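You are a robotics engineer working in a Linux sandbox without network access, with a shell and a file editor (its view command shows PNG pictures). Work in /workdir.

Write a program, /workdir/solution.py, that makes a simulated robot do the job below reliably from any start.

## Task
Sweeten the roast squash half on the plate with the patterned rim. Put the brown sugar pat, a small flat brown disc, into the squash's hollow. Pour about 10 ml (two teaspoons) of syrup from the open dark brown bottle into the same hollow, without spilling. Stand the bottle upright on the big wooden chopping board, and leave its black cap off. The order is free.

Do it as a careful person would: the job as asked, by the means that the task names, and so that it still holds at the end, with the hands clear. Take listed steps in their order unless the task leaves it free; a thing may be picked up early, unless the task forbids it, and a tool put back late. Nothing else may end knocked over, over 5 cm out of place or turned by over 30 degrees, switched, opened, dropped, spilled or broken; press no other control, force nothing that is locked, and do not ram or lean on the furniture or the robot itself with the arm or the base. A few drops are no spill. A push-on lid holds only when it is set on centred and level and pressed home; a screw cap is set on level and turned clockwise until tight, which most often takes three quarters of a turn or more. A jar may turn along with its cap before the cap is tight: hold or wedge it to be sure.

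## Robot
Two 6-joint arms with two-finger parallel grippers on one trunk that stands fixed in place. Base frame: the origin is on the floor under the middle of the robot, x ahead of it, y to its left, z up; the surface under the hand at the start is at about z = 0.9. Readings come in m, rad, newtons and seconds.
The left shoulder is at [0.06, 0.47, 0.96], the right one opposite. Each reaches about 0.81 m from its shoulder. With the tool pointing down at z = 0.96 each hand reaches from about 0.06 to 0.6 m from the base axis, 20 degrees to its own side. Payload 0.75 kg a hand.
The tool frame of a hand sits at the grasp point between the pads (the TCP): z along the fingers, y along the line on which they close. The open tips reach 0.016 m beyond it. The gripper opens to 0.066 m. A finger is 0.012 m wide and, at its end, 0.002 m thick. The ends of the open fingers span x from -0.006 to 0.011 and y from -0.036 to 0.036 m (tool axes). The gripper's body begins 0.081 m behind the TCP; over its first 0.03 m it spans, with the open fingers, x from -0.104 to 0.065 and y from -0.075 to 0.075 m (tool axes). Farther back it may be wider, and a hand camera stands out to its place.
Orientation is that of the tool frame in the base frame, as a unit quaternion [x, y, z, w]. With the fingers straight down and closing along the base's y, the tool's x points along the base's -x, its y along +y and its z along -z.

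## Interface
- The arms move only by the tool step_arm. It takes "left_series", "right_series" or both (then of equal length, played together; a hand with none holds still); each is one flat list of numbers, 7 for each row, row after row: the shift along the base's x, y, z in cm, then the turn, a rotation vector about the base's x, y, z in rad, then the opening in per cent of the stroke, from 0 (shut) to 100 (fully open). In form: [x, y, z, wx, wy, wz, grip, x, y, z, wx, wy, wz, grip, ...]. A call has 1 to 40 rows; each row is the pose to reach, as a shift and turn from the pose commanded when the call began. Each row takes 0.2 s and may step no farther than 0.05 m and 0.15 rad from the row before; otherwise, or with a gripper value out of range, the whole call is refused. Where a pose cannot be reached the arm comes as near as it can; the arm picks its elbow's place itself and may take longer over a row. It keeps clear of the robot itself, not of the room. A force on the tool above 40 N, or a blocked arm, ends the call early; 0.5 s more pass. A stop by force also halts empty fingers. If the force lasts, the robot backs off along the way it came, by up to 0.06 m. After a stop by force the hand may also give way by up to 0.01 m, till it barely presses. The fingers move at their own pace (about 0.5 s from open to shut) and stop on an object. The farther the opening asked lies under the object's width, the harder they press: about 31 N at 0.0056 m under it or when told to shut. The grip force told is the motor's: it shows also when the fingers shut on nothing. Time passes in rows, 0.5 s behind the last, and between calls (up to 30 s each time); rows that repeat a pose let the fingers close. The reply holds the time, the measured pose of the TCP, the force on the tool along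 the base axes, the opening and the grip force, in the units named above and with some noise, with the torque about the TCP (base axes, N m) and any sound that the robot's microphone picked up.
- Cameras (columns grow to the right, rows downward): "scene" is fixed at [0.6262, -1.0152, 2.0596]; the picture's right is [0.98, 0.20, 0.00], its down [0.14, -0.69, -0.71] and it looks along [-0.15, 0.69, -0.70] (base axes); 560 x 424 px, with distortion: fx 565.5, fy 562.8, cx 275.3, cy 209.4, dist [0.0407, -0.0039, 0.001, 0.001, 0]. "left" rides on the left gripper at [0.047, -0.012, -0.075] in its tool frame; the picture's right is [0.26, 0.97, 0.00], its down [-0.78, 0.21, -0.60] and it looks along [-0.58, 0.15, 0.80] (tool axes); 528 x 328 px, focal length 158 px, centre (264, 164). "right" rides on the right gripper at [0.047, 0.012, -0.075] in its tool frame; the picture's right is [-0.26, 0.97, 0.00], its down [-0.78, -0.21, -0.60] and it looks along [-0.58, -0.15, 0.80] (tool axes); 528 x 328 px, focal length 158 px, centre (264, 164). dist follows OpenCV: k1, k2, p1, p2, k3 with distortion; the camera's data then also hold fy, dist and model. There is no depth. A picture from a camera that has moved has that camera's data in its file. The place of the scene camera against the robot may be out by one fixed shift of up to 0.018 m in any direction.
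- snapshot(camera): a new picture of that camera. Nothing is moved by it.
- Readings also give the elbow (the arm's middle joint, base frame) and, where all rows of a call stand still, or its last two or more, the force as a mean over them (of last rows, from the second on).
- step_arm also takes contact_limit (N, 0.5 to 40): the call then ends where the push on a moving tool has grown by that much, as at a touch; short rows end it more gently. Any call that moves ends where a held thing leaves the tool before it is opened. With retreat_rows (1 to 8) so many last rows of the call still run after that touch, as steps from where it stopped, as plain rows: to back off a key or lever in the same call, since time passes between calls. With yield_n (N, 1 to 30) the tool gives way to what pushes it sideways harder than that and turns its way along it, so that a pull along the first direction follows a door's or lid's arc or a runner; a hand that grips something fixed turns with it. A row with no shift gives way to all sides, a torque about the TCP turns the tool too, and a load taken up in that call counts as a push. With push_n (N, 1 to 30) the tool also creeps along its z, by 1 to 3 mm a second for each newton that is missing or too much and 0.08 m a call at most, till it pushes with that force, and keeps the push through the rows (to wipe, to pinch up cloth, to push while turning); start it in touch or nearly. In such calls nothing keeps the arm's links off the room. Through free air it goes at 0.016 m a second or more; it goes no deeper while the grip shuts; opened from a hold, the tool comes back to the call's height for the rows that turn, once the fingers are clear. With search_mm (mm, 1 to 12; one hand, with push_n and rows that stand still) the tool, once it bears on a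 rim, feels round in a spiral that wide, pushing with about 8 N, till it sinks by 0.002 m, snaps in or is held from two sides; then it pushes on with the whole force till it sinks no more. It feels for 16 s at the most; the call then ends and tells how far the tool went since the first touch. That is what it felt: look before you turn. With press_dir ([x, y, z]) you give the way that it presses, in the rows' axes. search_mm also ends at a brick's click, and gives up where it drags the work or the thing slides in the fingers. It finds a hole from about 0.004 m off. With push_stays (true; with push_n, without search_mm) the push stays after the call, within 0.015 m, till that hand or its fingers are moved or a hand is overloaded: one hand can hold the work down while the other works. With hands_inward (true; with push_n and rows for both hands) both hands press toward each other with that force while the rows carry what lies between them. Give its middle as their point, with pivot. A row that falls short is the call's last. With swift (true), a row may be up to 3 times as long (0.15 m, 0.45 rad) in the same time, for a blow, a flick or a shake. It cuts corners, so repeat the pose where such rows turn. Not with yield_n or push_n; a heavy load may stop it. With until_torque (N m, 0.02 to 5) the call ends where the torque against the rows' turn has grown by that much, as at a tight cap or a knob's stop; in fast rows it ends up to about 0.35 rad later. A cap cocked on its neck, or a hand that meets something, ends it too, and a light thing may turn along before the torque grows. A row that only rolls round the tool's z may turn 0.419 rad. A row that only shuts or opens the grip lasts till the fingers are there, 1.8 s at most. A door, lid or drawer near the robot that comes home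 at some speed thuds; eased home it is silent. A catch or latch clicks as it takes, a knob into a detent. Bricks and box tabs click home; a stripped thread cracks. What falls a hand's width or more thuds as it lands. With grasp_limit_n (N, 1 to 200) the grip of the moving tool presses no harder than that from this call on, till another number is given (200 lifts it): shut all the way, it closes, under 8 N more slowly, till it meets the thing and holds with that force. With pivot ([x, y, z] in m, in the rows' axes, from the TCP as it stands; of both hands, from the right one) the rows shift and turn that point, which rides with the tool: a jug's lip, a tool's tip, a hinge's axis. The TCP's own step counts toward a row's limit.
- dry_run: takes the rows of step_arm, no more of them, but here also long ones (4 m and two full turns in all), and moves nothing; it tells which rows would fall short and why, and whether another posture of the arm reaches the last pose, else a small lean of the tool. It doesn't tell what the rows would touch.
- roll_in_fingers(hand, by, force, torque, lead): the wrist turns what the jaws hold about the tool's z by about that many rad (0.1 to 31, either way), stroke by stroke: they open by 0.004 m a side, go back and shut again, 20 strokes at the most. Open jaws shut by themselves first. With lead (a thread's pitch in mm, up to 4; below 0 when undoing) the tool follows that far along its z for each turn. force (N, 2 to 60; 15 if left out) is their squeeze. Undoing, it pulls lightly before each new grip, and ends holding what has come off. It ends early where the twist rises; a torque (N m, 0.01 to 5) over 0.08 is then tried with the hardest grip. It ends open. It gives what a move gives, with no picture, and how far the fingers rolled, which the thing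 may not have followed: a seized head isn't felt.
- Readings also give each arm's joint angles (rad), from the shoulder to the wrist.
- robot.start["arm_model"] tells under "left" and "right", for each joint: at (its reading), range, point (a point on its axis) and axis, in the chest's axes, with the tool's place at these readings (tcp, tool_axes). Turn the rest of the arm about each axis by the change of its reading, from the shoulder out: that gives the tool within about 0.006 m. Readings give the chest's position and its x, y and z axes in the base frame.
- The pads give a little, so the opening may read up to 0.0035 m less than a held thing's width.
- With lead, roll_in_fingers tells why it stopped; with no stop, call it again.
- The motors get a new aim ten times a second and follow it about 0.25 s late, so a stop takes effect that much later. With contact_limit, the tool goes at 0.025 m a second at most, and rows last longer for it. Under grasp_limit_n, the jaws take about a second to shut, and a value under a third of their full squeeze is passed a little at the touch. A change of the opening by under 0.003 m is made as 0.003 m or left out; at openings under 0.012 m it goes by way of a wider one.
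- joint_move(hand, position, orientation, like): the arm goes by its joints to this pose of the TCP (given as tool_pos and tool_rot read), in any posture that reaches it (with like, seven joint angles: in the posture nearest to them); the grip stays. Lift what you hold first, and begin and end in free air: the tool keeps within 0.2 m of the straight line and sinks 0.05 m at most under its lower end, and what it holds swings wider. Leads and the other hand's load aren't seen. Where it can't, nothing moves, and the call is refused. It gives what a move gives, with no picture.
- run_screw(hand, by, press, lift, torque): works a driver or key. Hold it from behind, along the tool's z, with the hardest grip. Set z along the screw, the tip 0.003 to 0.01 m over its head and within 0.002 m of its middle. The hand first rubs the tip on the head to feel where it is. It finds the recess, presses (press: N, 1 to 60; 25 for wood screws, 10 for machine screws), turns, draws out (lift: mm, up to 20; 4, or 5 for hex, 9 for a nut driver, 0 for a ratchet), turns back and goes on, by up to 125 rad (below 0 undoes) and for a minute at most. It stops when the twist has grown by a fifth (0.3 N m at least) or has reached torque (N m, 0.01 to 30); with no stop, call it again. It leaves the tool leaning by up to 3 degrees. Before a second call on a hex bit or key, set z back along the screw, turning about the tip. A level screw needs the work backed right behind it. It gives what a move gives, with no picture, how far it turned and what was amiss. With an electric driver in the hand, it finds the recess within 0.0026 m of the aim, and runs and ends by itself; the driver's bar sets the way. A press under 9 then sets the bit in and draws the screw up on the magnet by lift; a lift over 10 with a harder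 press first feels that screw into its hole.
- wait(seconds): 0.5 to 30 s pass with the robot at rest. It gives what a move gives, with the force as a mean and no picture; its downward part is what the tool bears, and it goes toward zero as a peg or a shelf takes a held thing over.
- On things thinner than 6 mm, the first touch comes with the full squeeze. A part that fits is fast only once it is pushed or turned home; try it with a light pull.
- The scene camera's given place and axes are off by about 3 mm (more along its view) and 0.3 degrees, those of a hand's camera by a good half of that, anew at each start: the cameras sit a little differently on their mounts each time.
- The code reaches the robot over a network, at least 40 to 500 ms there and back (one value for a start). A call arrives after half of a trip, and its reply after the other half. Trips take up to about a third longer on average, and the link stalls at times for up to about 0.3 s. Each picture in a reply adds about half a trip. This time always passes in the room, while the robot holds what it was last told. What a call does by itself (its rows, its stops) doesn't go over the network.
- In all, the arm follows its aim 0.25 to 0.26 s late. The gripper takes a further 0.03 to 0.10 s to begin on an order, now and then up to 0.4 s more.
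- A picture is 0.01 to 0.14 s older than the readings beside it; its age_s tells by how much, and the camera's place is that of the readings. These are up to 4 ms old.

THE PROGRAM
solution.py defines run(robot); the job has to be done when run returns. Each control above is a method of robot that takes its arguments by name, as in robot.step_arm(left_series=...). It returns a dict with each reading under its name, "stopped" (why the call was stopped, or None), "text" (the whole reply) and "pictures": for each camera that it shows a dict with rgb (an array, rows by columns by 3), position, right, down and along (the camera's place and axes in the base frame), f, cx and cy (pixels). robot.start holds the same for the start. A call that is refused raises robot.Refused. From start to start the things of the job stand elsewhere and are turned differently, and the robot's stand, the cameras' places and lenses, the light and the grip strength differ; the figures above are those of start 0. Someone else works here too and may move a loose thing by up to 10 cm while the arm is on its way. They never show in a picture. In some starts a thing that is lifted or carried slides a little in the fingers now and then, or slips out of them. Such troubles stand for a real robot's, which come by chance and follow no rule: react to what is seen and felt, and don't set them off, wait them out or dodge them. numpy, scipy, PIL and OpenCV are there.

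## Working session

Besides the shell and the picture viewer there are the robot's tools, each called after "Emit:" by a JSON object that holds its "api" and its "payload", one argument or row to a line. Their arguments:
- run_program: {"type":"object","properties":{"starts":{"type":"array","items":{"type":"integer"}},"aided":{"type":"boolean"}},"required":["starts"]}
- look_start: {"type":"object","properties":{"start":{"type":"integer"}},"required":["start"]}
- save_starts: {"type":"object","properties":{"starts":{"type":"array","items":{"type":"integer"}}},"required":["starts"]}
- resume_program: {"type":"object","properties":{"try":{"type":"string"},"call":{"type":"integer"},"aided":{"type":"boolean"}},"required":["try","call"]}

Start 0 reads:
t: 0.0
left_tool_pos: [0.2602, 0.1284, 1.1463]
left_tool_rot: [0.0, 1.0, 0.004, -0.003]
left_force: [0.2, -0.2, -1.2]
left_moment: [-0.01, -0.02, -0.01]
left_gripper_width: 0.066
left_grasp_force: 0.1
left_joint angles: [1.04, 0.194, 0.0, 1.026, 0.002, 1.932, 1.04]
left_elbow: [0.1189, 0.37, 1.2433]
right_tool_pos: [0.2698, -0.1079, 1.1447]
right_tool_rot: [0.0, 1.0, -0.006, -0.003]
right_force: [0.2, 0.0, -0.4]
right_moment: [-0.06, 0.05, 0.02]
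right_gripper_width: 0.066
right_grasp_force: 0.0
right_joint angles: [1.045, 0.293, 0.0, 0.885, 0.0, 1.976, 1.045]
right_elbow: [0.1319, -0.3451, 1.23]
chest position: [0.0001, 0.0, 0.9602]
chest axes: [[1.0, 0.0, 0.0], [0.0, 1.0, 0.0], [0.0, 0.0, 1.0]]
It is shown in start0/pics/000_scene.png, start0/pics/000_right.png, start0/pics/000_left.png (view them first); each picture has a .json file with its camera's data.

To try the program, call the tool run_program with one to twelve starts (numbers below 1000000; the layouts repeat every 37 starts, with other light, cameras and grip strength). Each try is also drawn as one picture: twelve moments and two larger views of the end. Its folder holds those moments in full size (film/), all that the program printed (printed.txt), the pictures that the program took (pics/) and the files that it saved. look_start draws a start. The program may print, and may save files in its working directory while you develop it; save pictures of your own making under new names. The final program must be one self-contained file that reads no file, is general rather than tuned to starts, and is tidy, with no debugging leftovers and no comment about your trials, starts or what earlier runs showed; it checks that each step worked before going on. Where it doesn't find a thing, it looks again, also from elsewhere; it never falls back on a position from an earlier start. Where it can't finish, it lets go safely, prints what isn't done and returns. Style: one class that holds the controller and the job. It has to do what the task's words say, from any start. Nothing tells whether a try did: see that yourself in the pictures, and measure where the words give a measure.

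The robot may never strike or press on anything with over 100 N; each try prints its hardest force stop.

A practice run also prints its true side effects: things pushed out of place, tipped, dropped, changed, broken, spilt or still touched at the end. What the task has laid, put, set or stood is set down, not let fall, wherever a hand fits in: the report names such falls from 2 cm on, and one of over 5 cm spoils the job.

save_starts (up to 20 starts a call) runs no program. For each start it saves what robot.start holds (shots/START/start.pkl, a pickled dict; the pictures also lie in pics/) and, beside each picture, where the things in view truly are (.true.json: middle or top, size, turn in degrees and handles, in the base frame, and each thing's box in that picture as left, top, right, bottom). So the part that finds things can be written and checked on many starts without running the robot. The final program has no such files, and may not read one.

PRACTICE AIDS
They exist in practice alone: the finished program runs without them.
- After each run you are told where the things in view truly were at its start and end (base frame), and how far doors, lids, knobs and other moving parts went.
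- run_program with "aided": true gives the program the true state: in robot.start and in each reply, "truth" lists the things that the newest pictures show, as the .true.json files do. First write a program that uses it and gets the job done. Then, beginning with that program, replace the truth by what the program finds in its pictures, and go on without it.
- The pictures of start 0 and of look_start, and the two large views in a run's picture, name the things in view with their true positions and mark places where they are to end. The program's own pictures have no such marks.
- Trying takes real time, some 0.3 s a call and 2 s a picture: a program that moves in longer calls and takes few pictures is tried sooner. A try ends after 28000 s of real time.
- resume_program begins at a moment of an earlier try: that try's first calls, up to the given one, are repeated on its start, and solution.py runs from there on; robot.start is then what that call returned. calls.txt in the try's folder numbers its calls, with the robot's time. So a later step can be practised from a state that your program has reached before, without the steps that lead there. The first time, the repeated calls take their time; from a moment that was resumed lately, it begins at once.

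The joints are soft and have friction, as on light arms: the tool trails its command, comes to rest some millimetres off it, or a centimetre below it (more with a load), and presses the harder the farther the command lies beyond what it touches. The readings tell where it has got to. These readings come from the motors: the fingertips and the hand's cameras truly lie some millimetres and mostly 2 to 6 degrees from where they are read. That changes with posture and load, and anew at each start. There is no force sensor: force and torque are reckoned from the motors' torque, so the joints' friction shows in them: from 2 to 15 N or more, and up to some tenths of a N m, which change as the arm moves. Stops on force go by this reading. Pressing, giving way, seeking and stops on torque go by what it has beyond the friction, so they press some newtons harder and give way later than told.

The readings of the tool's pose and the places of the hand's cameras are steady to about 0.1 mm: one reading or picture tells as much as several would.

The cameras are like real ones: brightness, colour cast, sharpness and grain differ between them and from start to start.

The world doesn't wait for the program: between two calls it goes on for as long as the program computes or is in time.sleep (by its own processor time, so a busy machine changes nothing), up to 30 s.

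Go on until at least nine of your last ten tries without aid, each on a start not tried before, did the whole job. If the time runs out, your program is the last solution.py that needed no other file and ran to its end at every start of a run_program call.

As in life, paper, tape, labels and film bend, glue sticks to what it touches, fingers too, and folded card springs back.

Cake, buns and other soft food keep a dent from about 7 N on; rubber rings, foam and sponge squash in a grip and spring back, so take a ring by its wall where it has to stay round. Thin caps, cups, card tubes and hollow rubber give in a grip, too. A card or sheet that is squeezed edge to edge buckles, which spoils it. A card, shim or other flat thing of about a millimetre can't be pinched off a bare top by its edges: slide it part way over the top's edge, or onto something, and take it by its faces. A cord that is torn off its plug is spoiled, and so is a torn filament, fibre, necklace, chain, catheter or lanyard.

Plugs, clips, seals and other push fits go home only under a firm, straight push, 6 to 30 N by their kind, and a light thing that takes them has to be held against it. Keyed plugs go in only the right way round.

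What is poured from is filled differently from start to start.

```bash
cd /workdir; ls -laR . | head -50; cat start0/pics/*.json; nproc; free -g; python3 -c "import sys, cv2, numpy, scipy; print(sys.version, cv2.__version__, numpy.__version__, scipy.__version__)"
```

```text
.:
total 16
drwxr-xr-x  4 agent agent 4096 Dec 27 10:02 .
drwxr-xr-x 22 root  root  4096 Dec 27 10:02 ..
drwxr-xr-x  2 agent agent 4096 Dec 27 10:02 pics
drwxr-xr-x  3 agent agent 4096 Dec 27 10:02 start0

./pics:
total 8
drwxr-xr-x 2 agent agent 4096 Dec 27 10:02 .
drwxr-xr-x 4 agent agent 4096 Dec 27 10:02 ..

./start0:
total 12
drwxr-xr-x 3 agent agent 4096 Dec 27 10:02 .
drwxr-xr-x 4 agent agent 4096 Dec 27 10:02 ..
drwxr-xr-x 2 agent agent 4096 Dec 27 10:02 pics

./start0/pics:
total 848
drwxr-xr-x 2 agent agent   4096 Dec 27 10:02 .
drwxr-xr-x 3 agent agent   4096 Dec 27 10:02 ..
-rw-r--r-- 1 agent agent    198 Jan  1  1970 000_left.json
-rw-r--r-- 1 agent agent 255464 Jan  1  1970 000_left.png
-rw-r--r-- 1 agent agent    201 Jan  1  1970 000_right.json
-rw-r--r-- 1 agent agent 225299 Jan  1  1970 000_right.png
-rw-r--r-- 1 agent agent    273 Jan  1  1970 000_scene.json
-rw-r--r-- 1 agent agent 359956 Jan  1  1970 000_scene.png
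{"position": [0.2138, 0.1155, 1.2219], "right": [-0.2554, 0.9667, 0.0092], "down": [0.7794, 0.2003, 0.5937], "along": [0.5722, 0.1588, -0.8047], "f": 157.6, "cx": 264.0, "cy": 164.0, "age_s": 0.081}{"position": [0.2226, -0.0951, 1.2207], "right": [0.2556, 0.9667, -0.0133], "down": [0.7797, -0.1979, 0.5941], "along": [0.5716, -0.1622, -0.8044], "f": 157.6, "cx": 264.0, "cy": 164.0, "age_s": 0.074}{"position": [0.6262, -1.0152, 2.0596], "right": [0.9788, 0.205, 0.0], "down": [0.1444, -0.6894, -0.7099], "along": [-0.1456, 0.6948, -0.7043], "f": 565.5, "cx": 275.3, "cy": 209.4, "fy": 562.8, "dist": [0.0407, -0.0039, 0.001, 0.001, 0], "model": "radial", "age_s": 0.101}2
               total        used        free      shared  buff/cache   available
Mem:               3           0           3           0           0           3
Swap:              0           0           0
3.13.15 (main, Aug  5 2026, 12:25:43) [GCC 15.3.0] 4.12.0 2.3.5 1.16.1
```

View /workdir/start0/pics/000_scene.png

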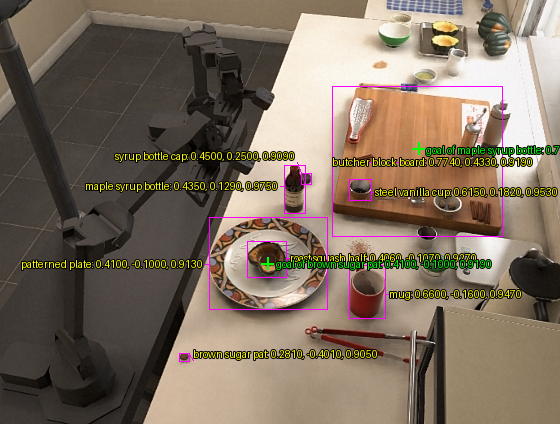

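View /workdir/start0/pics/000_right.png

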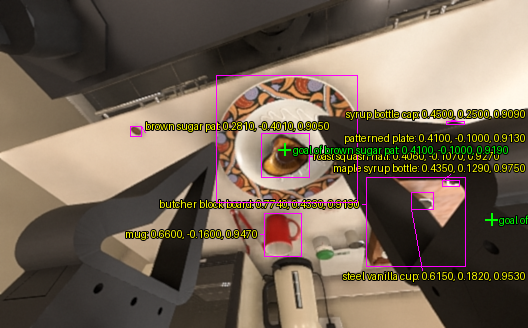

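View /workdir/start0/pics/000_left.png

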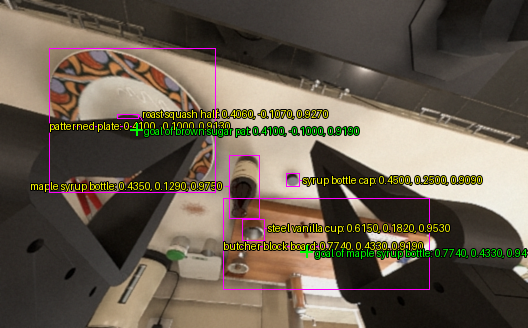

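Emit:
{"api": "save_starts", "payload": {
  "starts": [0,1,2,3,4,5,6,7,8,9,10,11,12,13,14,15,16,17,18,19]
}}

```text
shots/0: start.pkl, pics/000_scene.true.json, pics/000_right.true.json, pics/000_left.true.json
shots/1: start.pkl, pics/000_scene.true.json, pics/000_right.true.json, pics/000_left.true.json
shots/2: start.pkl, pics/000_scene.true.json, pics/000_right.true.json, pics/000_left.true.json
shots/3: start.pkl, pics/000_scene.true.json, pics/000_right.true.json, pics/000_left.true.json
shots/4: start.pkl, pics/000_scene.true.json, pics/000_right.true.json, pics/000_left.true.json
shots/5: start.pkl, pics/000_scene.true.json, pics/000_right.true.json, pics/000_left.true.json
shots/6: start.pkl, pics/000_scene.true.json, pics/000_right.true.json, pics/000_left.true.json
shots/7: start.pkl, pics/000_scene.true.json, pics/000_right.true.json, pics/000_left.true.json
shots/8: start.pkl, pics/000_scene.true.json, pics/000_right.true.json, pics/000_left.true.json
shots/9: start.pkl, pics/000_scene.true.json, pics/000_right.true.json, pics/000_left.true.json
shots/10: start.pkl, pics/000_scene.true.json, pics/000_right.true.json, pics/000_left.true.json
shots/11: start.pkl, pics/000_scene.true.json, pics/000_right.true.json, pics/000_left.true.json
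shots/12: start.pkl, pics/000_scene.true.json, pics/000_right.true.json, pics/000_left.true.json
shots/13: start.pkl, pics/000_scene.true.json, pics/000_right.true.json, pics/000_left.true.json
shots/14: start.pkl, pics/000_scene.true.json, pics/000_right.true.json, pics/000_left.true.json
shots/15: start.pkl, pics/000_scene.true.json, pics/000_right.true.json, pics/000_left.true.json
shots/16: start.pkl, pics/000_scene.true.json, pics/000_right.true.json, pics/000_left.true.json
shots/17: start.pkl, pics/000_scene.true.json, pics/000_right.true.json, pics/000_left.true.json
shots/18: start.pkl, pics/000_scene.true.json, pics/000_right.true.json, pics/000_left.true.json
shots/19: start.pkl, pics/000_scene.true.json, pics/000_right.true.json, pics/000_left.true.json
```

```bash
cd /workdir; ls -R shots/0; cat shots/0/pics/000_scene.true.json; echo; python3 -c "
import pickle, pprint
s=pickle.load(open('shots/0/start.pkl','rb'))
for k,v in s.items():
    if k=='pictures':
        for c,p in v.items(): print(c,{a:(b.shape if a=='rgb' else b) for a,b in p.items()})
    else: pprint.pprint((k,v),width=200)
"
```

```text
shots/0:
pics
start.pkl

shots/0/pics:
000_left.json
000_left.png
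000_left.true.json
000_right.json
000_right.png
000_right.true.json
000_scene.json
000_scene.png
000_scene.true.json
{"time_s": 0.0, "things": [{"name": "brown sugar pat", "centre": [0.281, -0.401, 0.905], "size": [0.021, 0.018, 0.009], "yaw": -172.0, "tilt": 0, "foot_top_z": [0.9, 0.909], "box": [179, 353, 189, 361]}, {"name": "squash", "top": [0.41, -0.1, 0.919], "size": [0.032, 0.032], "yaw": -90.0}, {"name": "maple syrup bottle", "centre": [0.435, 0.129, 0.975], "size": [0.056, 0.056, 0.15], "yaw": -25.0, "tilt": 0, "foot_top_z": [0.9, 1.05], "box": [284, 165, 305, 213]}, {"name": "roast squash half", "centre": [0.406, -0.107, 0.927], "size": [0.105, 0.101, 0.04], "yaw": -90.0, "tilt": 0, "foot_top_z": [0.907, 0.947], "box": [247, 241, 286, 277]}, {"name": "butcher block board", "centre": [0.774, 0.433, 0.919], "size": [0.61, 0.456, 0.038], "yaw": -90.0, "tilt": 0, "foot_top_z": [0.9, 0.938], "box": [332, 86, 502, 236]}, {"name": "patterned plate", "centre": [0.41, -0.1, 0.913], "size": [0.306, 0.306, 0.026], "yaw": -90.0, "tilt": 0, "foot_top_z": [0.9, 0.926], "box": [209, 217, 327, 309]}, {"name": "syrup bottle cap", "centre": [0.45, 0.25, 0.909], "size": [0.034, 0.034, 0.018], "yaw": -90.0, "tilt": 0, "foot_top_z": [0.9, 0.917], "box": [301, 173, 311, 184]}, {"name": "steel vanilla cup", "centre": [0.615, 0.182, 0.953], "size": [0.061, 0.059, 0.031], "yaw": -90.0, "tilt": 0, "foot_top_z": [0.938, 0.969], "box": [349, 179, 371, 200]}, {"name": "mug", "centre": [0.66, -0.16, 0.947], "size": [0.116, 0.078, 0.095], "yaw": 110.0, "tilt": 0, "foot_top_z": [0.9, 0.995], "handles": [[0.642, -0.11, 0.955]], "box": [349, 265, 385, 318]}]}
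('stopped', None)
('text',
 't: 0.0\n'
 'left_tool_pos: [0.2602, 0.1284, 1.1463]\n'
 'left_tool_rot: [0.0, 1.0, 0.004, -0.003]\n'
 'left_force: [0.2, -0.2, -1.2]\n'
 'left_moment: [-0.01, -0.02, -0.01]\n'
 'left_gripper_width: 0.066\n'
 'left_grasp_force: 0.1\n'
 'left_joint angles: [1.04, 0.194, 0.0, 1.026, 0.002, 1.932, 1.04]\n'
 'left_elbow: [0.1189, 0.37, 1.2433]\n'
 'right_tool_pos: [0.2698, -0.1079, 1.1447]\n'
 'right_tool_rot: [0.0, 1.0, -0.006, -0.003]\n'
 'right_force: [0.2, 0.0, -0.4]\n'
 'right_moment: [-0.06, 0.05, 0.02]\n'
 'right_gripper_width: 0.066\n'
 'right_grasp_force: 0.0\n'
 'right_joint angles: [1.045, 0.293, 0.0, 0.885, 0.0, 1.976, 1.045]\n'
 'right_elbow: [0.1319, -0.3451, 1.23]\n'
 'chest position: [0.0001, 0.0, 0.9602]\n'
 'chest axes: [[1.0, 0.0, 0.0], [0.0, 1.0, 0.0], [0.0, 0.0, 1.0]]')
('t', 0.0)
('left_tool_pos', [0.2602, 0.1284, 1.1463])
('left_tool_rot', [0.0, 1.0, 0.004, -0.003])
('left_force', [0.2, -0.2, -1.2])
('left_moment', [-0.01, -0.02, -0.01])
('left_gripper_width', 0.066)
('left_grasp_force', 0.1)
('left_joint angles', [1.04, 0.194, 0.0, 1.026, 0.002, 1.932, 1.04])
('left_elbow', [0.1189, 0.37, 1.2433])
('right_tool_pos', [0.2698, -0.1079, 1.1447])
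('right_tool_rot', [0.0, 1.0, -0.006, -0.003])
('right_force', [0.2, 0.0, -0.4])
('right_moment', [-0.06, 0.05, 0.02])
('right_gripper_width', 0.066)
('right_grasp_force', 0.0)
('right_joint angles', [1.045, 0.293, 0.0, 0.885, 0.0, 1.976, 1.045])
('right_elbow', [0.1319, -0.3451, 1.23])
('chest position', [0.0001, 0.0, 0.9602])
('chest axes', [[1.0, 0.0, 0.0], [0.0, 1.0, 0.0], [0.0, 0.0, 1.0]])
scene {'position': array([ 0.6262, -1.0152,  2.0596]), 'right': array([0.9788, 0.205 , 0.    ]), 'down': array([ 0.1444, -0.6894, -0.7099]), 'along': array([-0.1456,  0.6948, -0.7043]), 'f': 565.5, 'cx': 275.3, 'cy': 209.4, 'fy': 562.8, 'dist': array([ 0.0407, -0.0039,  0.001 ,  0.001 ,  0.    ]), 'model': 'radial', 'age_s': 0.101, 'rgb': (424, 560, 3)}
right {'position': array([ 0.2226, -0.0951,  1.2207]), 'right': array([ 0.2556,  0.9667, -0.0133]), 'down': array([ 0.7797, -0.1979,  0.5941]), 'along': array([ 0.5716, -0.1622, -0.8044]), 'f': 157.6, 'cx': 264.0, 'cy': 164.0, 'age_s': 0.074, 'rgb': (328, 528, 3)}
left {'position': array([0.2138, 0.1155, 1.2219]), 'right': array([-0.2554,  0.9667,  0.0092]), 'down': array([0.7794, 0.2003, 0.5937]), 'along': array([ 0.5722,  0.1588, -0.8047]), 'f': 157.6, 'cx': 264.0, 'cy': 164.0, 'age_s': 0.081, 'rgb': (328, 528, 3)}
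('arm_model',
 {'left': {'at': [1.04022, 0.19391, 0.0, 1.02556, 0.0014, 1.93243, 1.03952],
           'axis': [[0.0, 0.0, -1.0], [0.8625, 0.5061, 0.0], [0.0, 0.0, 0.0], [0.8625, 0.5061, 0.0], [-0.4752, 0.8098, -0.3442], [0.8627, 0.5057, -0.0013], [0.0063, -0.0081, 0.9999]],
           'point': [[0.06, 0.47, -0.048], [0.06, 0.47, 0.0], [0.06, 0.47, 0.0], [0.1188, 0.3698, 0.2829], [0.2139, 0.2078, 0.3518], [0.2614, 0.1268, 0.3862], [0.2607, 0.1277, 0.2814]],
           'range': [[-3.05433, 3.05433], [-1.81514, 1.22173], [0.0, 0.0], [0.03491, 3.10669], [-3.05433, 3.05433], [-1.8326, 2.19911], [-3.05433, 3.05433]],
           'slides': [False, False, False, False, False, False, False],
           'tcp': [0.2602, 0.1284, 0.1864],
           'tool_axes': [[-1.0, 0.0003, 0.0055], [0.0004, 1.0, 0.0081], [-0.0055, 0.0081, -1.0]]},
  'right': {'at': [1.0458, 0.29409, 0.0, 0.88471, 0.0, 1.97659, 1.04458],
            'axis': [[0.0, 0.0, 1.0], [-0.8654, 0.5012, 0.0], [0.0, 0.0, 0.0], [-0.8654, 0.5012, 0.0], [0.4631, 0.7997, 0.3821], [-0.8654, 0.5012, 0.0], [-0.0068, -0.0118, -0.9999]],
            'point': [[0.06, -0.47, -0.0481], [0.06, -0.47, 0.0], [0.06, -0.47, 0.0], [0.1321, -0.3454, 0.2699], [0.2248, -0.1855, 0.3463], [0.2711, -0.1055, 0.3845], [0.2704, -0.1068, 0.2798]],
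            'range': [[-3.05433, 3.05433], [-1.81514, 1.22173], [0.0, 0.0], [0.03491, 3.10669], [-3.05433, 3.05433], [-1.8326, 2.19911], [-3.05433, 3.05433]],
            'slides': [False, False, False, False, False, False, False],
            'tcp': [0.2698, -0.1079, 0.1848],
            'tool_axes': [[-1.0, -0.0004, 0.006], [-0.0005, 0.9999, -0.0118], [-0.006, -0.0118, -0.9999]]}})
```

```bash
cd /workdir; mkdir -p dev; cat > dev/mont.py <<'E'
import sys,cv2,numpy as np
def mont(files,cols,out,scale=1,labels=None):
    ims=[cv2.imread(f) if isinstance(f,str) else f for f in files]
    h=max(i.shape[0] for i in ims);w=max(i.shape[1] for i in ims)
    rows=(len(ims)+cols-1)//cols
    M=np.zeros((rows*h,cols*w,3),np.uint8)
    for k,i in enumerate(ims):
        i=i.copy()
        if labels: cv2.putText(i,str(labels[k]),(5,18),0,0.6,(0,255,255),2)
        M[k//cols*h:k//cols*h+i.shape[0],k%cols*w:k%cols*w+i.shape[1]]=i
    if scale!=1: M=cv2.resize(M,None,fx=scale,fy=scale,interpolation=cv2.INTER_CUBIC if scale>1 else cv2.INTER_AREA)
    cv2.imwrite(out,M)
E
python3 -c "
import sys; sys.path.insert(0,'dev')
from mont import *
import json
mont([f'shots/{i}/pics/000_scene.png' for i in range(9)],3,'dev/m0.png',labels=list(range(9)))
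mont([f'shots/{i}/pics/000_scene.png' for i in range(9,18)],3,'dev/m1.png',labels=list(range(9,18)))
for i in range(20):
    T={}
    for c in ['scene','left','right']:
        for t in json.load(open(f'shots/{i}/pics/000_{c}.true.json'))['things']: T[t['name']]=t
    print(i,json.load(open(f'shots/{i}/pics/000_scene.json'))['position'])
    for n,t in T.items(): print('   ',n,t.get('centre',t.get('top')),t['size'],t['yaw'])
" | head -120
```

```text
0 [0.6262, -1.0152, 2.0596]
    brown sugar pat [0.281, -0.401, 0.905] [0.021, 0.018, 0.009] -172.0
    squash [0.41, -0.1, 0.919] [0.032, 0.032] -90.0
    maple syrup bottle [0.435, 0.129, 0.975] [0.056, 0.056, 0.15] -25.0
    roast squash half [0.406, -0.107, 0.927] [0.105, 0.101, 0.04] -90.0
    butcher block board [0.774, 0.433, 0.919] [0.61, 0.456, 0.038] -90.0
    patterned plate [0.41, -0.1, 0.913] [0.306, 0.306, 0.026] -90.0
    syrup bottle cap [0.45, 0.25, 0.909] [0.034, 0.034, 0.018] -90.0
    steel vanilla cup [0.615, 0.182, 0.953] [0.061, 0.059, 0.031] -90.0
    mug [0.66, -0.16, 0.947] [0.116, 0.078, 0.095] 110.0
1 [0.8126, -0.8542, 1.4902]
    brown sugar pat [0.285, -0.331, 0.905] [0.021, 0.018, 0.009] -13.0
    squash [0.41, -0.1, 0.919] [0.032, 0.032] -90.0
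    maple syrup bottle [0.35, 0.217, 0.975] [0.056, 0.056, 0.15] 178.0
    roast squash half [0.406, -0.107, 0.927] [0.105, 0.101, 0.04] -90.0
    butcher block board [0.774, 0.433, 0.919] [0.61, 0.456, 0.038] -90.0
    patterned plate [0.41, -0.1, 0.913] [0.306, 0.306, 0.026] -90.0
    syrup bottle cap [0.45, 0.25, 0.909] [0.034, 0.034, 0.018] -90.0
    steel vanilla cup [0.615, 0.182, 0.953] [0.061, 0.059, 0.031] -90.0
    cinnamon stick [0.603, 0.337, 0.942] [0.078, 0.013, 0.008] -148.0
2 [0.6702, -0.9506, 2.0915]
    brown sugar pat [0.28, -0.336, 0.905] [0.021, 0.018, 0.009] 69.0
    squash [0.41, -0.05, 0.919] [0.032, 0.032] -90.0
    maple syrup bottle [0.484, 0.22, 0.975] [0.056, 0.056, 0.15] -1.0
    roast squash half [0.406, -0.057, 0.927] [0.105, 0.101, 0.04] -90.0
    butcher block board [0.774, 0.483, 0.919] [0.61, 0.456, 0.038] -90.0
    patterned plate [0.41, -0.05, 0.913] [0.306, 0.306, 0.026] -90.0
    syrup bottle cap [0.45, 0.3, 0.909] [0.034, 0.034, 0.018] -90.0Traceback (most recent call last):
  File "<string>", line 12, in <module>
    for n,t in T.items(): print('   ',n,t.get('centre',t.get('top')),t['size'],t['yaw'])
                                                                     ~^^^^^^^^
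KeyError: 'size'
```

View /workdir/dev/m0.png

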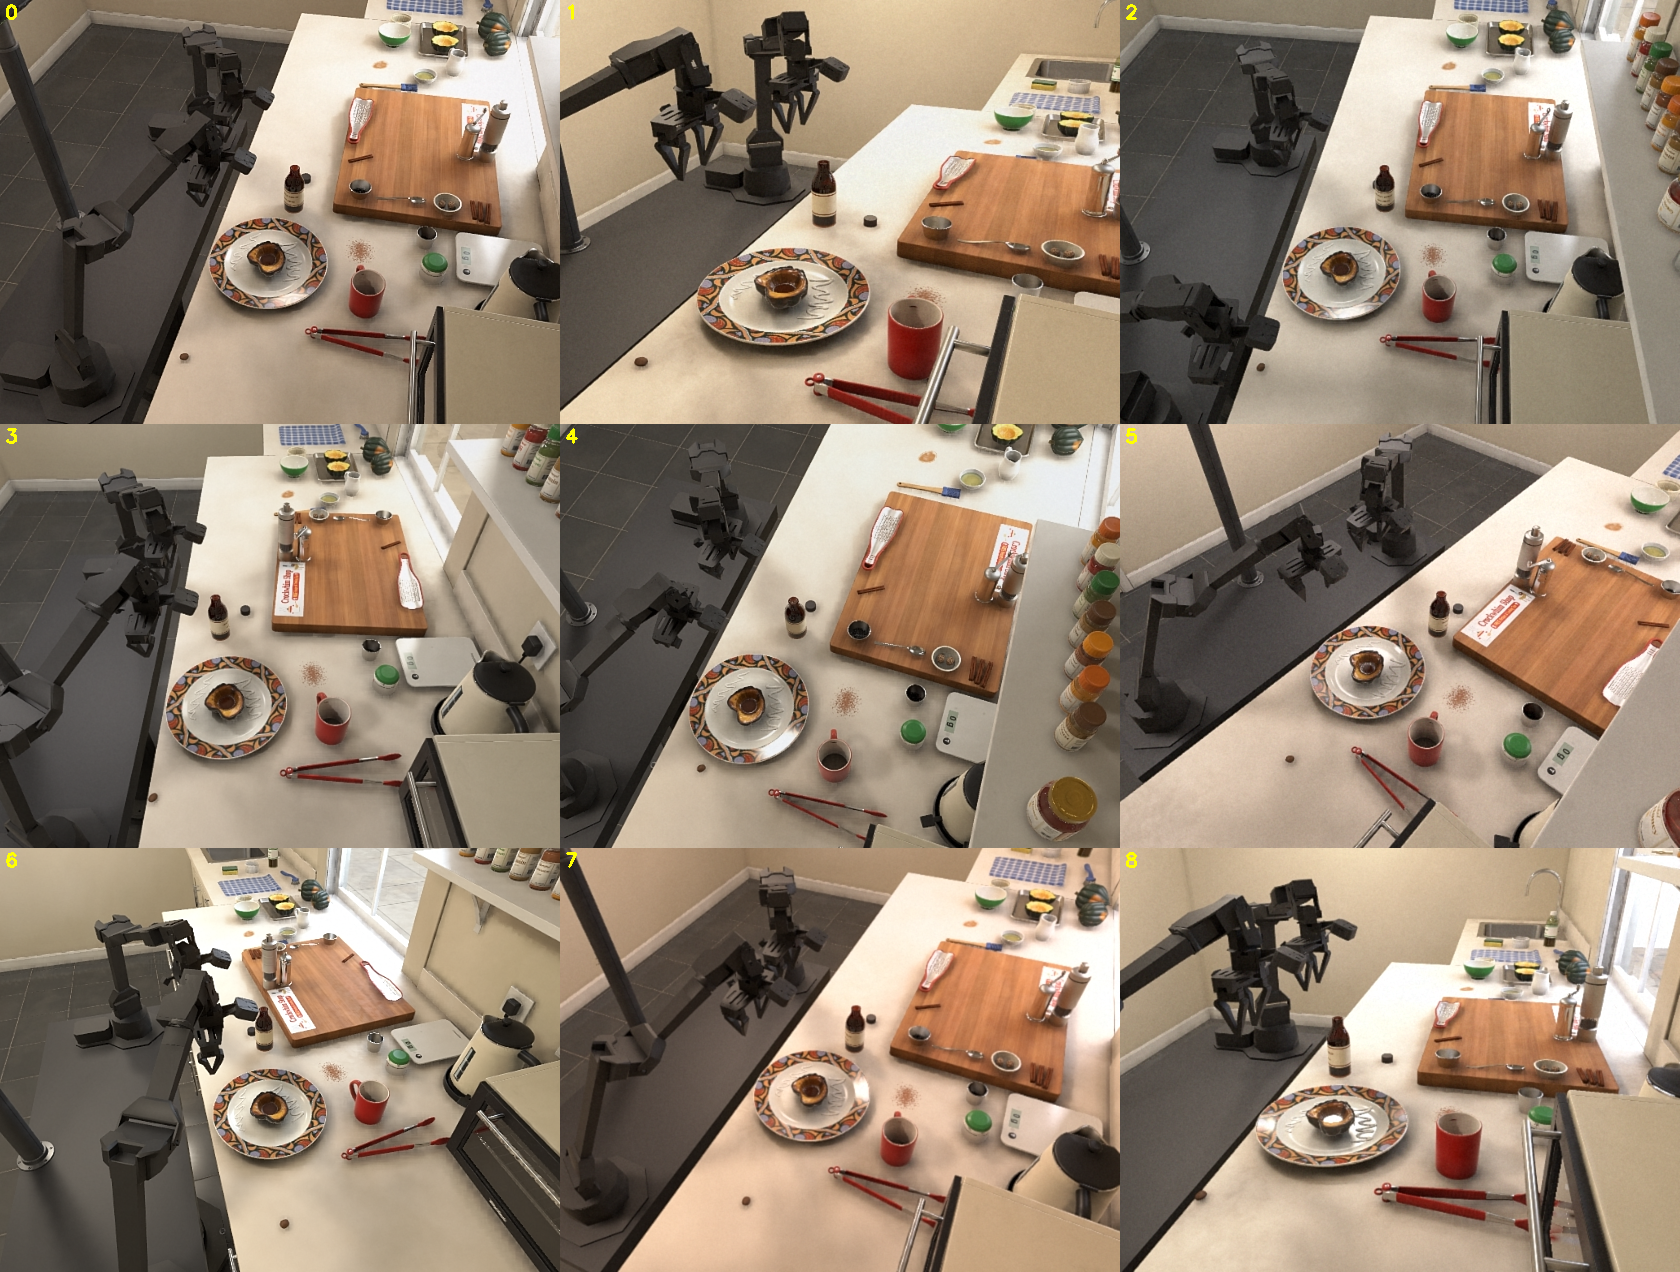

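```bash
cd /workdir; cat > dev/tab.py <<'E'
import json,sys,glob,os
ids=sorted(int(d) for d in os.listdir('shots'))
names=set()
for i in ids:
    T={}
    for c in ['scene','left','right']:
        for t in json.load(open(f'shots/{i}/pics/000_{c}.true.json'))['things']: T[t['name']]=t
    g=lambda n:(T[n].get('centre',T[n].get('top')),T[n].get('yaw')) if n in T else None
    print(i,'cam',json.load(open(f'shots/{i}/pics/000_scene.json'))['position'],'pat',g('brown sugar pat'),'sq',g('squash'),'bot',g('maple syrup bottle'),'board',g('butcher block board'),'cap',g('syrup bottle cap'))
    for n,t in T.items():
        if n not in names: names.add(n); print('      NEW',t)
E
python3 dev/tab.py
```

```text
0 cam [0.6262, -1.0152, 2.0596] pat ([0.281, -0.401, 0.905], -172.0) sq ([0.41, -0.1, 0.919], -90.0) bot ([0.435, 0.129, 0.975], -25.0) board ([0.774, 0.433, 0.919], -90.0) cap ([0.45, 0.25, 0.909], -90.0)
      NEW {'name': 'brown sugar pat', 'centre': [0.281, -0.401, 0.905], 'size': [0.021, 0.018, 0.009], 'yaw': -172.0, 'tilt': 0, 'foot_top_z': [0.9, 0.909], 'box': [130, 126, 141, 136]}
      NEW {'name': 'squash', 'top': [0.41, -0.1, 0.919], 'size': [0.032, 0.032], 'yaw': -90.0}
      NEW {'name': 'maple syrup bottle', 'centre': [0.435, 0.129, 0.975], 'size': [0.056, 0.056, 0.15], 'yaw': -25.0, 'tilt': 0, 'foot_top_z': [0.9, 1.05], 'box': [442, 180, 459, 186]}
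      NEW {'name': 'roast squash half', 'centre': [0.406, -0.107, 0.927], 'size': [0.105, 0.101, 0.04], 'yaw': -90.0, 'tilt': 0, 'foot_top_z': [0.907, 0.947], 'box': [261, 133, 309, 177]}
      NEW {'name': 'butcher block board', 'centre': [0.774, 0.433, 0.919], 'size': [0.61, 0.456, 0.038], 'yaw': -90.0, 'tilt': 0, 'foot_top_z': [0.9, 0.938], 'box': [366, 177, 465, 266]}
      NEW {'name': 'patterned plate', 'centre': [0.41, -0.1, 0.913], 'size': [0.306, 0.306, 0.026], 'yaw': -90.0, 'tilt': 0, 'foot_top_z': [0.9, 0.926], 'box': [216, 75, 357, 202]}
      NEW {'name': 'syrup bottle cap', 'centre': [0.45, 0.25, 0.909], 'size': [0.034, 0.034, 0.018], 'yaw': -90.0, 'tilt': 0, 'foot_top_z': [0.9, 0.917], 'box': [446, 121, 464, 124]}
      NEW {'name': 'steel vanilla cup', 'centre': [0.615, 0.182, 0.953], 'size': [0.061, 0.059, 0.031], 'yaw': -90.0, 'tilt': 0, 'foot_top_z': [0.938, 0.969], 'box': [411, 192, 433, 209]}
      NEW {'name': 'mug', 'centre': [0.66, -0.16, 0.947], 'size': [0.116, 0.078, 0.095], 'yaw': 110.0, 'tilt': 0, 'foot_top_z': [0.9, 0.995], 'handles': [[0.642, -0.11, 0.955]], 'box': [264, 213, 301, 256]}
1 cam [0.8126, -0.8542, 1.4902] pat ([0.285, -0.331, 0.905], -13.0) sq ([0.41, -0.1, 0.919], -90.0) bot ([0.35, 0.217, 0.975], 178.0) board ([0.774, 0.433, 0.919], -90.0) cap ([0.45, 0.25, 0.909], -90.0)
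      NEW {'name': 'cinnamon stick', 'centre': [0.603, 0.337, 0.942], 'size': [0.078, 0.013, 0.008], 'yaw': -148.0, 'tilt': 0, 'foot_top_z': [0.938, 0.946]}
2 cam [0.6702, -0.9506, 2.0915] pat ([0.28, -0.336, 0.905], 69.0) sq ([0.41, -0.05, 0.919], -90.0) bot ([0.484, 0.22, 0.975], -1.0) board ([0.774, 0.483, 0.919], -90.0) cap ([0.45, 0.3, 0.909], -90.0)
      NEW {'name': 'top baking cabinet drawer', 'centre': [0.477, -0.42, 0.779], 'handles': [[0.232, -0.42, 0.797]], 'moves': 'slides', 'axis': [-1.0, 0.0, 0.0], 'now': 0.0, 'shut_open': [0.0, 0.475], 'box': [230, 11, 325, 46]}
3 cam [0.5259, -0.7398, 1.8323] pat ([0.259, -0.376, 0.905], -138.0) sq ([0.41, -0.15, 0.919], -90.0) bot ([0.378, 0.108, 0.975], 90.0) board ([0.782, 0.398, 0.919], 85.0) cap ([0.45, 0.2, 0.909], -90.0)
      NEW {'name': 'sign card', 'centre': [0.595, 0.271, 0.938], 'size': [0.26, 0.086, 0.0], 'yaw': 84.0, 'tilt': 0, 'foot_top_z': [0.938, 0.938], 'box': [405, 182, 436, 207]}
4 cam [0.8042, -0.6369, 2.2709] pat ([0.359, -0.332, 0.905], 38.0) sq ([0.41, -0.15, 0.919], -90.0) bot ([0.44, 0.113, 0.975], -136.0) board ([0.774, 0.383, 0.919], -90.0) cap ([0.45, 0.2, 0.909], -90.0)
5 cam [0.9301, -0.52, 1.8685] pat ([0.446, -0.347, 0.905], -149.0) sq ([0.41, -0.05, 0.919], -90.0) bot ([0.455, 0.193, 0.975], 116.0) board ([0.739, 0.483, 0.919], 91.0) cap ([0.45, 0.3, 0.909], -90.0)
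6 cam [0.2405, -0.7331, 1.752] pat ([0.357, -0.395, 0.905], 6.0) sq ([0.41, -0.1, 0.919], -90.0) bot ([0.473, 0.173, 0.975], -138.0) board ([0.77, 0.447, 0.919], 93.0) cap ([0.45, 0.25, 0.909], -90.0)
      NEW {'name': 'pepper mill plunger', 'centre': [0.572, 0.451, 1.13], 'handles': [[0.572, 0.451, 1.143]], 'moves': 'slides', 'axis': [0.0, 0.0, -1.0], 'now': -0.0, 'shut_open': [0.0, 0.016]}
      NEW {'name': 'pepper mill barrel', 'centre': [0.572, 0.451, 1.064], 'size': [0.055, 0.055, 0.111], 'yaw': 93.0, 'tilt': 0, 'foot_top_z': [1.009, 1.12]}
7 cam [0.7432, -0.6917, 1.8213] pat ([0.402, -0.37, 0.905], 97.0) sq ([0.41, -0.05, 0.919], -90.0) bot ([0.444, 0.171, 0.975], -58.0) board ([0.774, 0.483, 0.919], -90.0) cap ([0.45, 0.3, 0.909], -90.0)
8 cam [0.6922, -0.8693, 1.4707] pat ([0.256, -0.288, 0.905], -93.0) sq ([0.41, -0.05, 0.919], -90.0) bot ([0.348, 0.204, 0.975], -71.0) board ([0.774, 0.483, 0.919], -90.0) cap ([0.45, 0.3, 0.909], -90.0)
9 cam [0.873, -1.1902, 1.5614] pat ([0.366, -0.347, 0.905], -93.0) sq ([0.41, -0.1, 0.919], -90.0) bot ([0.367, 0.224, 0.975], 52.0) board ([0.774, 0.433, 0.919], -90.0) cap ([0.45, 0.25, 0.909], -90.0)
10 cam [0.9266, -0.8092, 1.9704] pat ([0.497, -0.253, 0.905], -150.0) sq ([0.41, -0.05, 0.919], -90.0) bot ([0.434, 0.199, 0.975], 38.0) board ([0.774, 0.483, 0.919], -90.0) cap ([0.45, 0.3, 0.909], -90.0)
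11 cam [0.7661, -0.5189, 1.977] pat ([0.331, -0.325, 0.905], -87.0) sq ([0.41, -0.1, 0.919], -90.0) bot ([0.387, 0.111, 0.975], -24.0) board ([0.809, 0.446, 0.919], 87.0) cap ([0.45, 0.25, 0.909], -90.0)
      NEW {'name': 'mill crank', 'centre': [0.656, 0.437, 1.061], 'handles': [[0.64, 0.41, 1.07]], 'moves': 'turns', 'axis': [0.0, 0.0, -1.0], 'pivot': [0.673, 0.467, 1.056], 'now': 0.0, 'shut_open': [0.0, 360.0]}
12 cam [0.3403, -0.5971, 1.9241] pat ([0.284, -0.262, 0.905], 104.0) sq ([0.41, -0.05, 0.919], -90.0) bot ([0.432, 0.229, 0.975], -173.0) board ([0.803, 0.495, 0.919], 4.0) cap ([0.45, 0.3, 0.909], -90.0)
13 cam [0.9546, -0.4797, 1.8212] pat ([0.486, -0.265, 0.905], 72.0) sq ([0.41, -0.05, 0.919], -90.0) bot ([0.371, 0.22, 0.975], -165.0) board ([0.787, 0.448, 0.919], 180.0) cap ([0.45, 0.3, 0.909], -90.0)
      NEW {'name': 'whole nutmeg', 'centre': [0.529, 0.38, 0.949], 'size': [0.026, 0.02, 0.019], 'yaw': -172.0, 'tilt': 0, 'foot_top_z': [0.94, 0.959]}
      NEW {'name': 'nutmeg dish', 'centre': [0.529, 0.368, 0.949], 'size': [0.075, 0.073, 0.023], 'yaw': 180.0, 'tilt': 0, 'foot_top_z': [0.938, 0.961]}
      NEW {'name': 'tasting spoon', 'centre': [0.532, 0.493, 0.945], 'size': [0.14, 0.029, 0.014], 'yaw': -87.0, 'tilt': 0, 'foot_top_z': [0.938, 0.952], 'handles': [[0.531, 0.513, 0.945]]}
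14 cam [0.2794, -0.6127, 1.8829] pat ([0.365, -0.333, 0.905], -139.0) sq ([0.41, 0.0, 0.919], -90.0) bot ([0.399, 0.235, 0.975], 159.0) board ([0.774, 0.533, 0.919], -90.0) cap ([0.45, 0.35, 0.909], -90.0)
15 cam [0.6819, -0.8131, 1.8431] pat ([0.318, -0.444, 0.905], -70.0) sq ([0.41, -0.15, 0.919], -90.0) bot ([0.432, 0.124, 0.975], 66.0) board ([0.819, 0.409, 0.919], 176.0) cap ([0.45, 0.2, 0.909], -90.0)
16 cam [0.8362, -1.0518, 1.8803] pat ([0.465, -0.287, 0.905], 77.0) sq ([0.41, -0.05, 0.919], -90.0) bot ([0.372, 0.25, 0.975], -89.0) board ([0.774, 0.483, 0.919], -90.0) cap ([0.45, 0.3, 0.909], -90.0)
17 cam [0.3907, -0.6605, 1.8733] pat ([0.321, -0.317, 0.905], 50.0) sq ([0.41, 0.0, 0.919], -90.0) bot ([0.427, 0.267, 0.975], 152.0) board ([0.774, 0.533, 0.919], -90.0) cap ([0.45, 0.35, 0.909], -90.0)
18 cam [0.5107, -0.8165, 1.6278] pat ([0.462, -0.439, 0.905], 24.0) sq ([0.41, -0.15, 0.919], -90.0) bot ([0.388, 0.117, 0.975], 53.0) board ([0.774, 0.383, 0.919], -90.0) cap ([0.45, 0.2, 0.909], -90.0)
19 cam [0.0767, -0.8128, 1.4173] pat ([0.303, -0.321, 0.905], 86.0) sq ([0.41, -0.05, 0.919], -90.0) bot ([0.478, 0.167, 0.975], 85.0) board ([0.774, 0.483, 0.919], -90.0) cap ([0.45, 0.3, 0.909], -90.0)
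```

View /workdir/dev/m1.png

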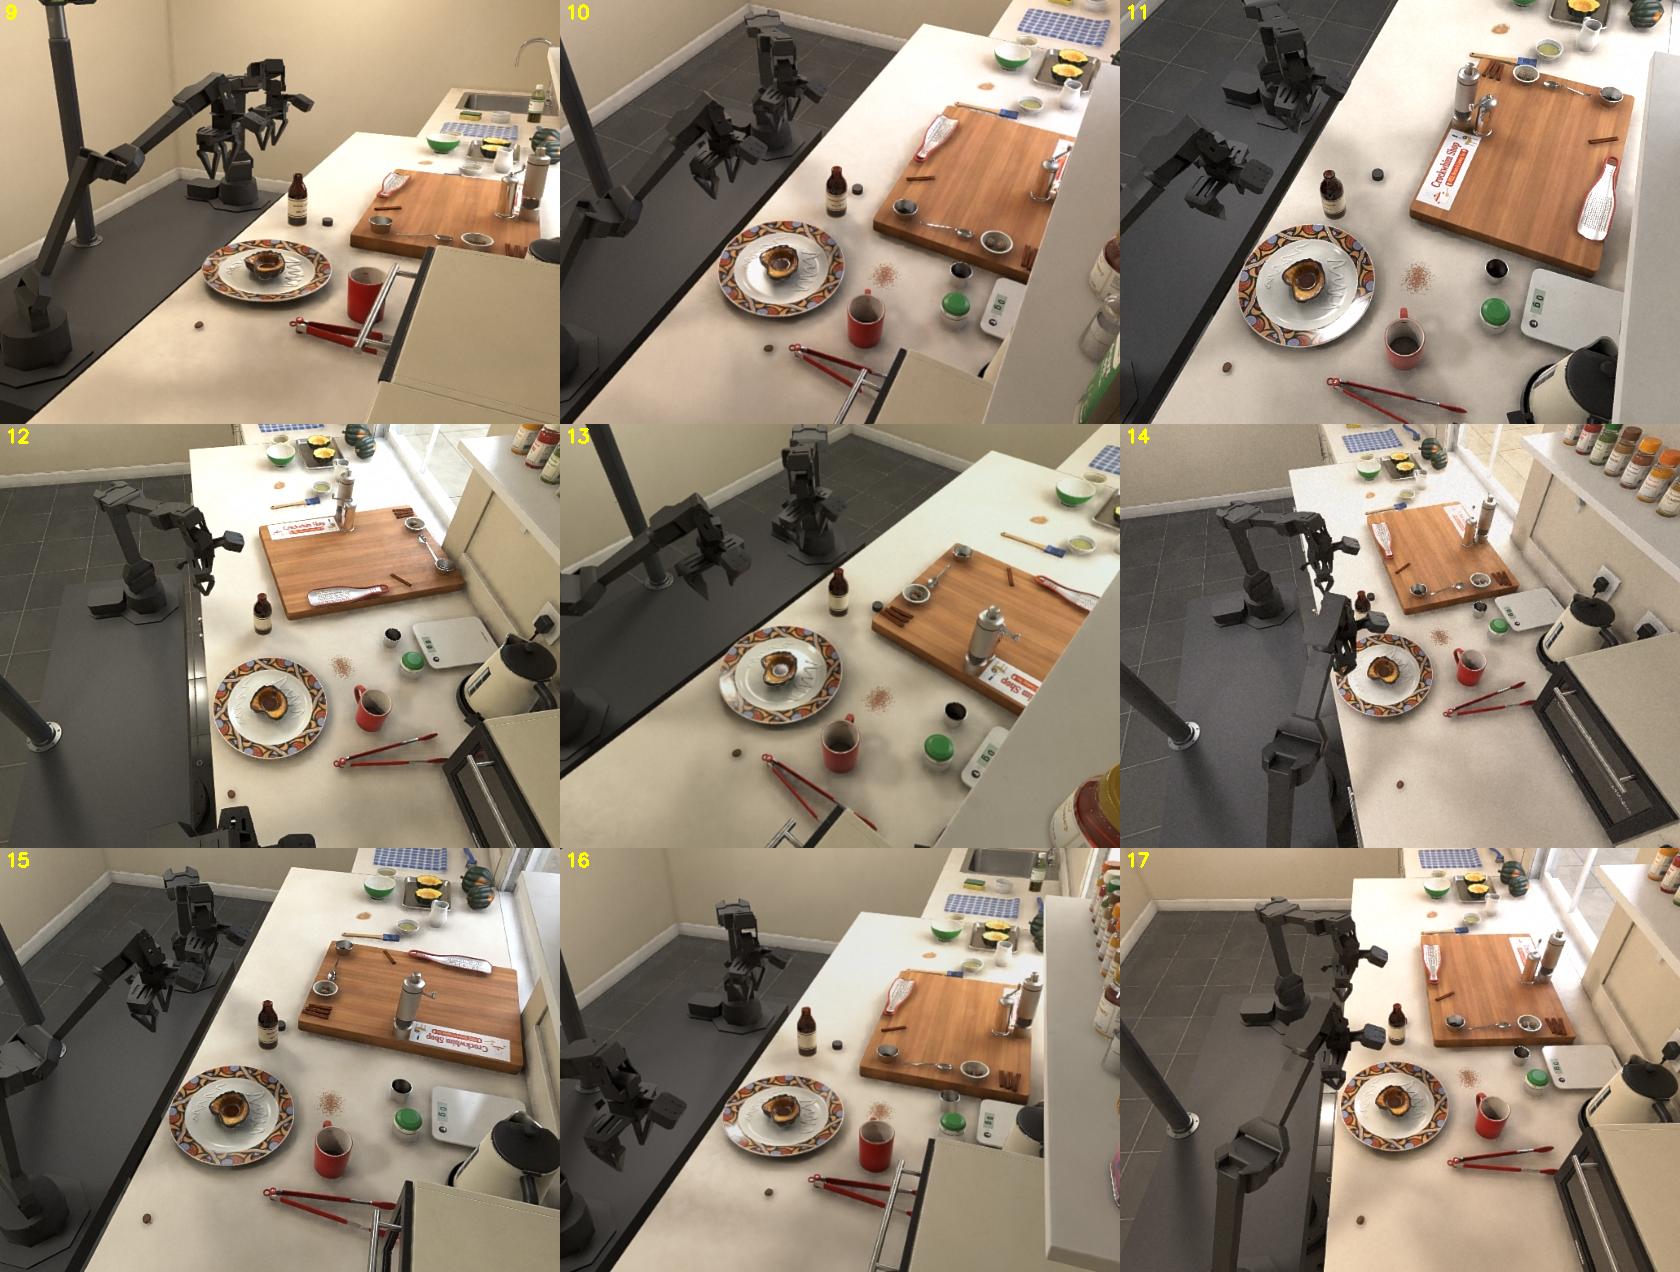

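```bash
cd /workdir; python3 -c "
import sys; sys.path.insert(0,'dev')
from mont import *
import json
ims=[]
for i in [1,8,11,19,18,4]:
    im=cv2.imread(f'shots/{i}/pics/000_scene.png')
    T={t['name']:t for t in json.load(open(f'shots/{i}/pics/000_scene.true.json'))['things']}
    for n in ['maple syrup bottle','roast squash half']:
        if 'box' not in T.get(n,{}): continue
        b=T[n]['box']; cx=(b[0]+b[2])//2; cy=(b[1]+b[3])//2
        ims.append(cv2.resize(im[cy-40:cy+40,cx-40:cx+40],None,fx=5,fy=5,interpolation=cv2.INTER_CUBIC))
mont(ims,4,'dev/m0.png')
mont([f'shots/{i}/pics/000_{c}.png' for i in [0,1,2] for c in ['right','left']],2,'dev/m1.png',scale=1.5)
"
```

```text
(no output)
```

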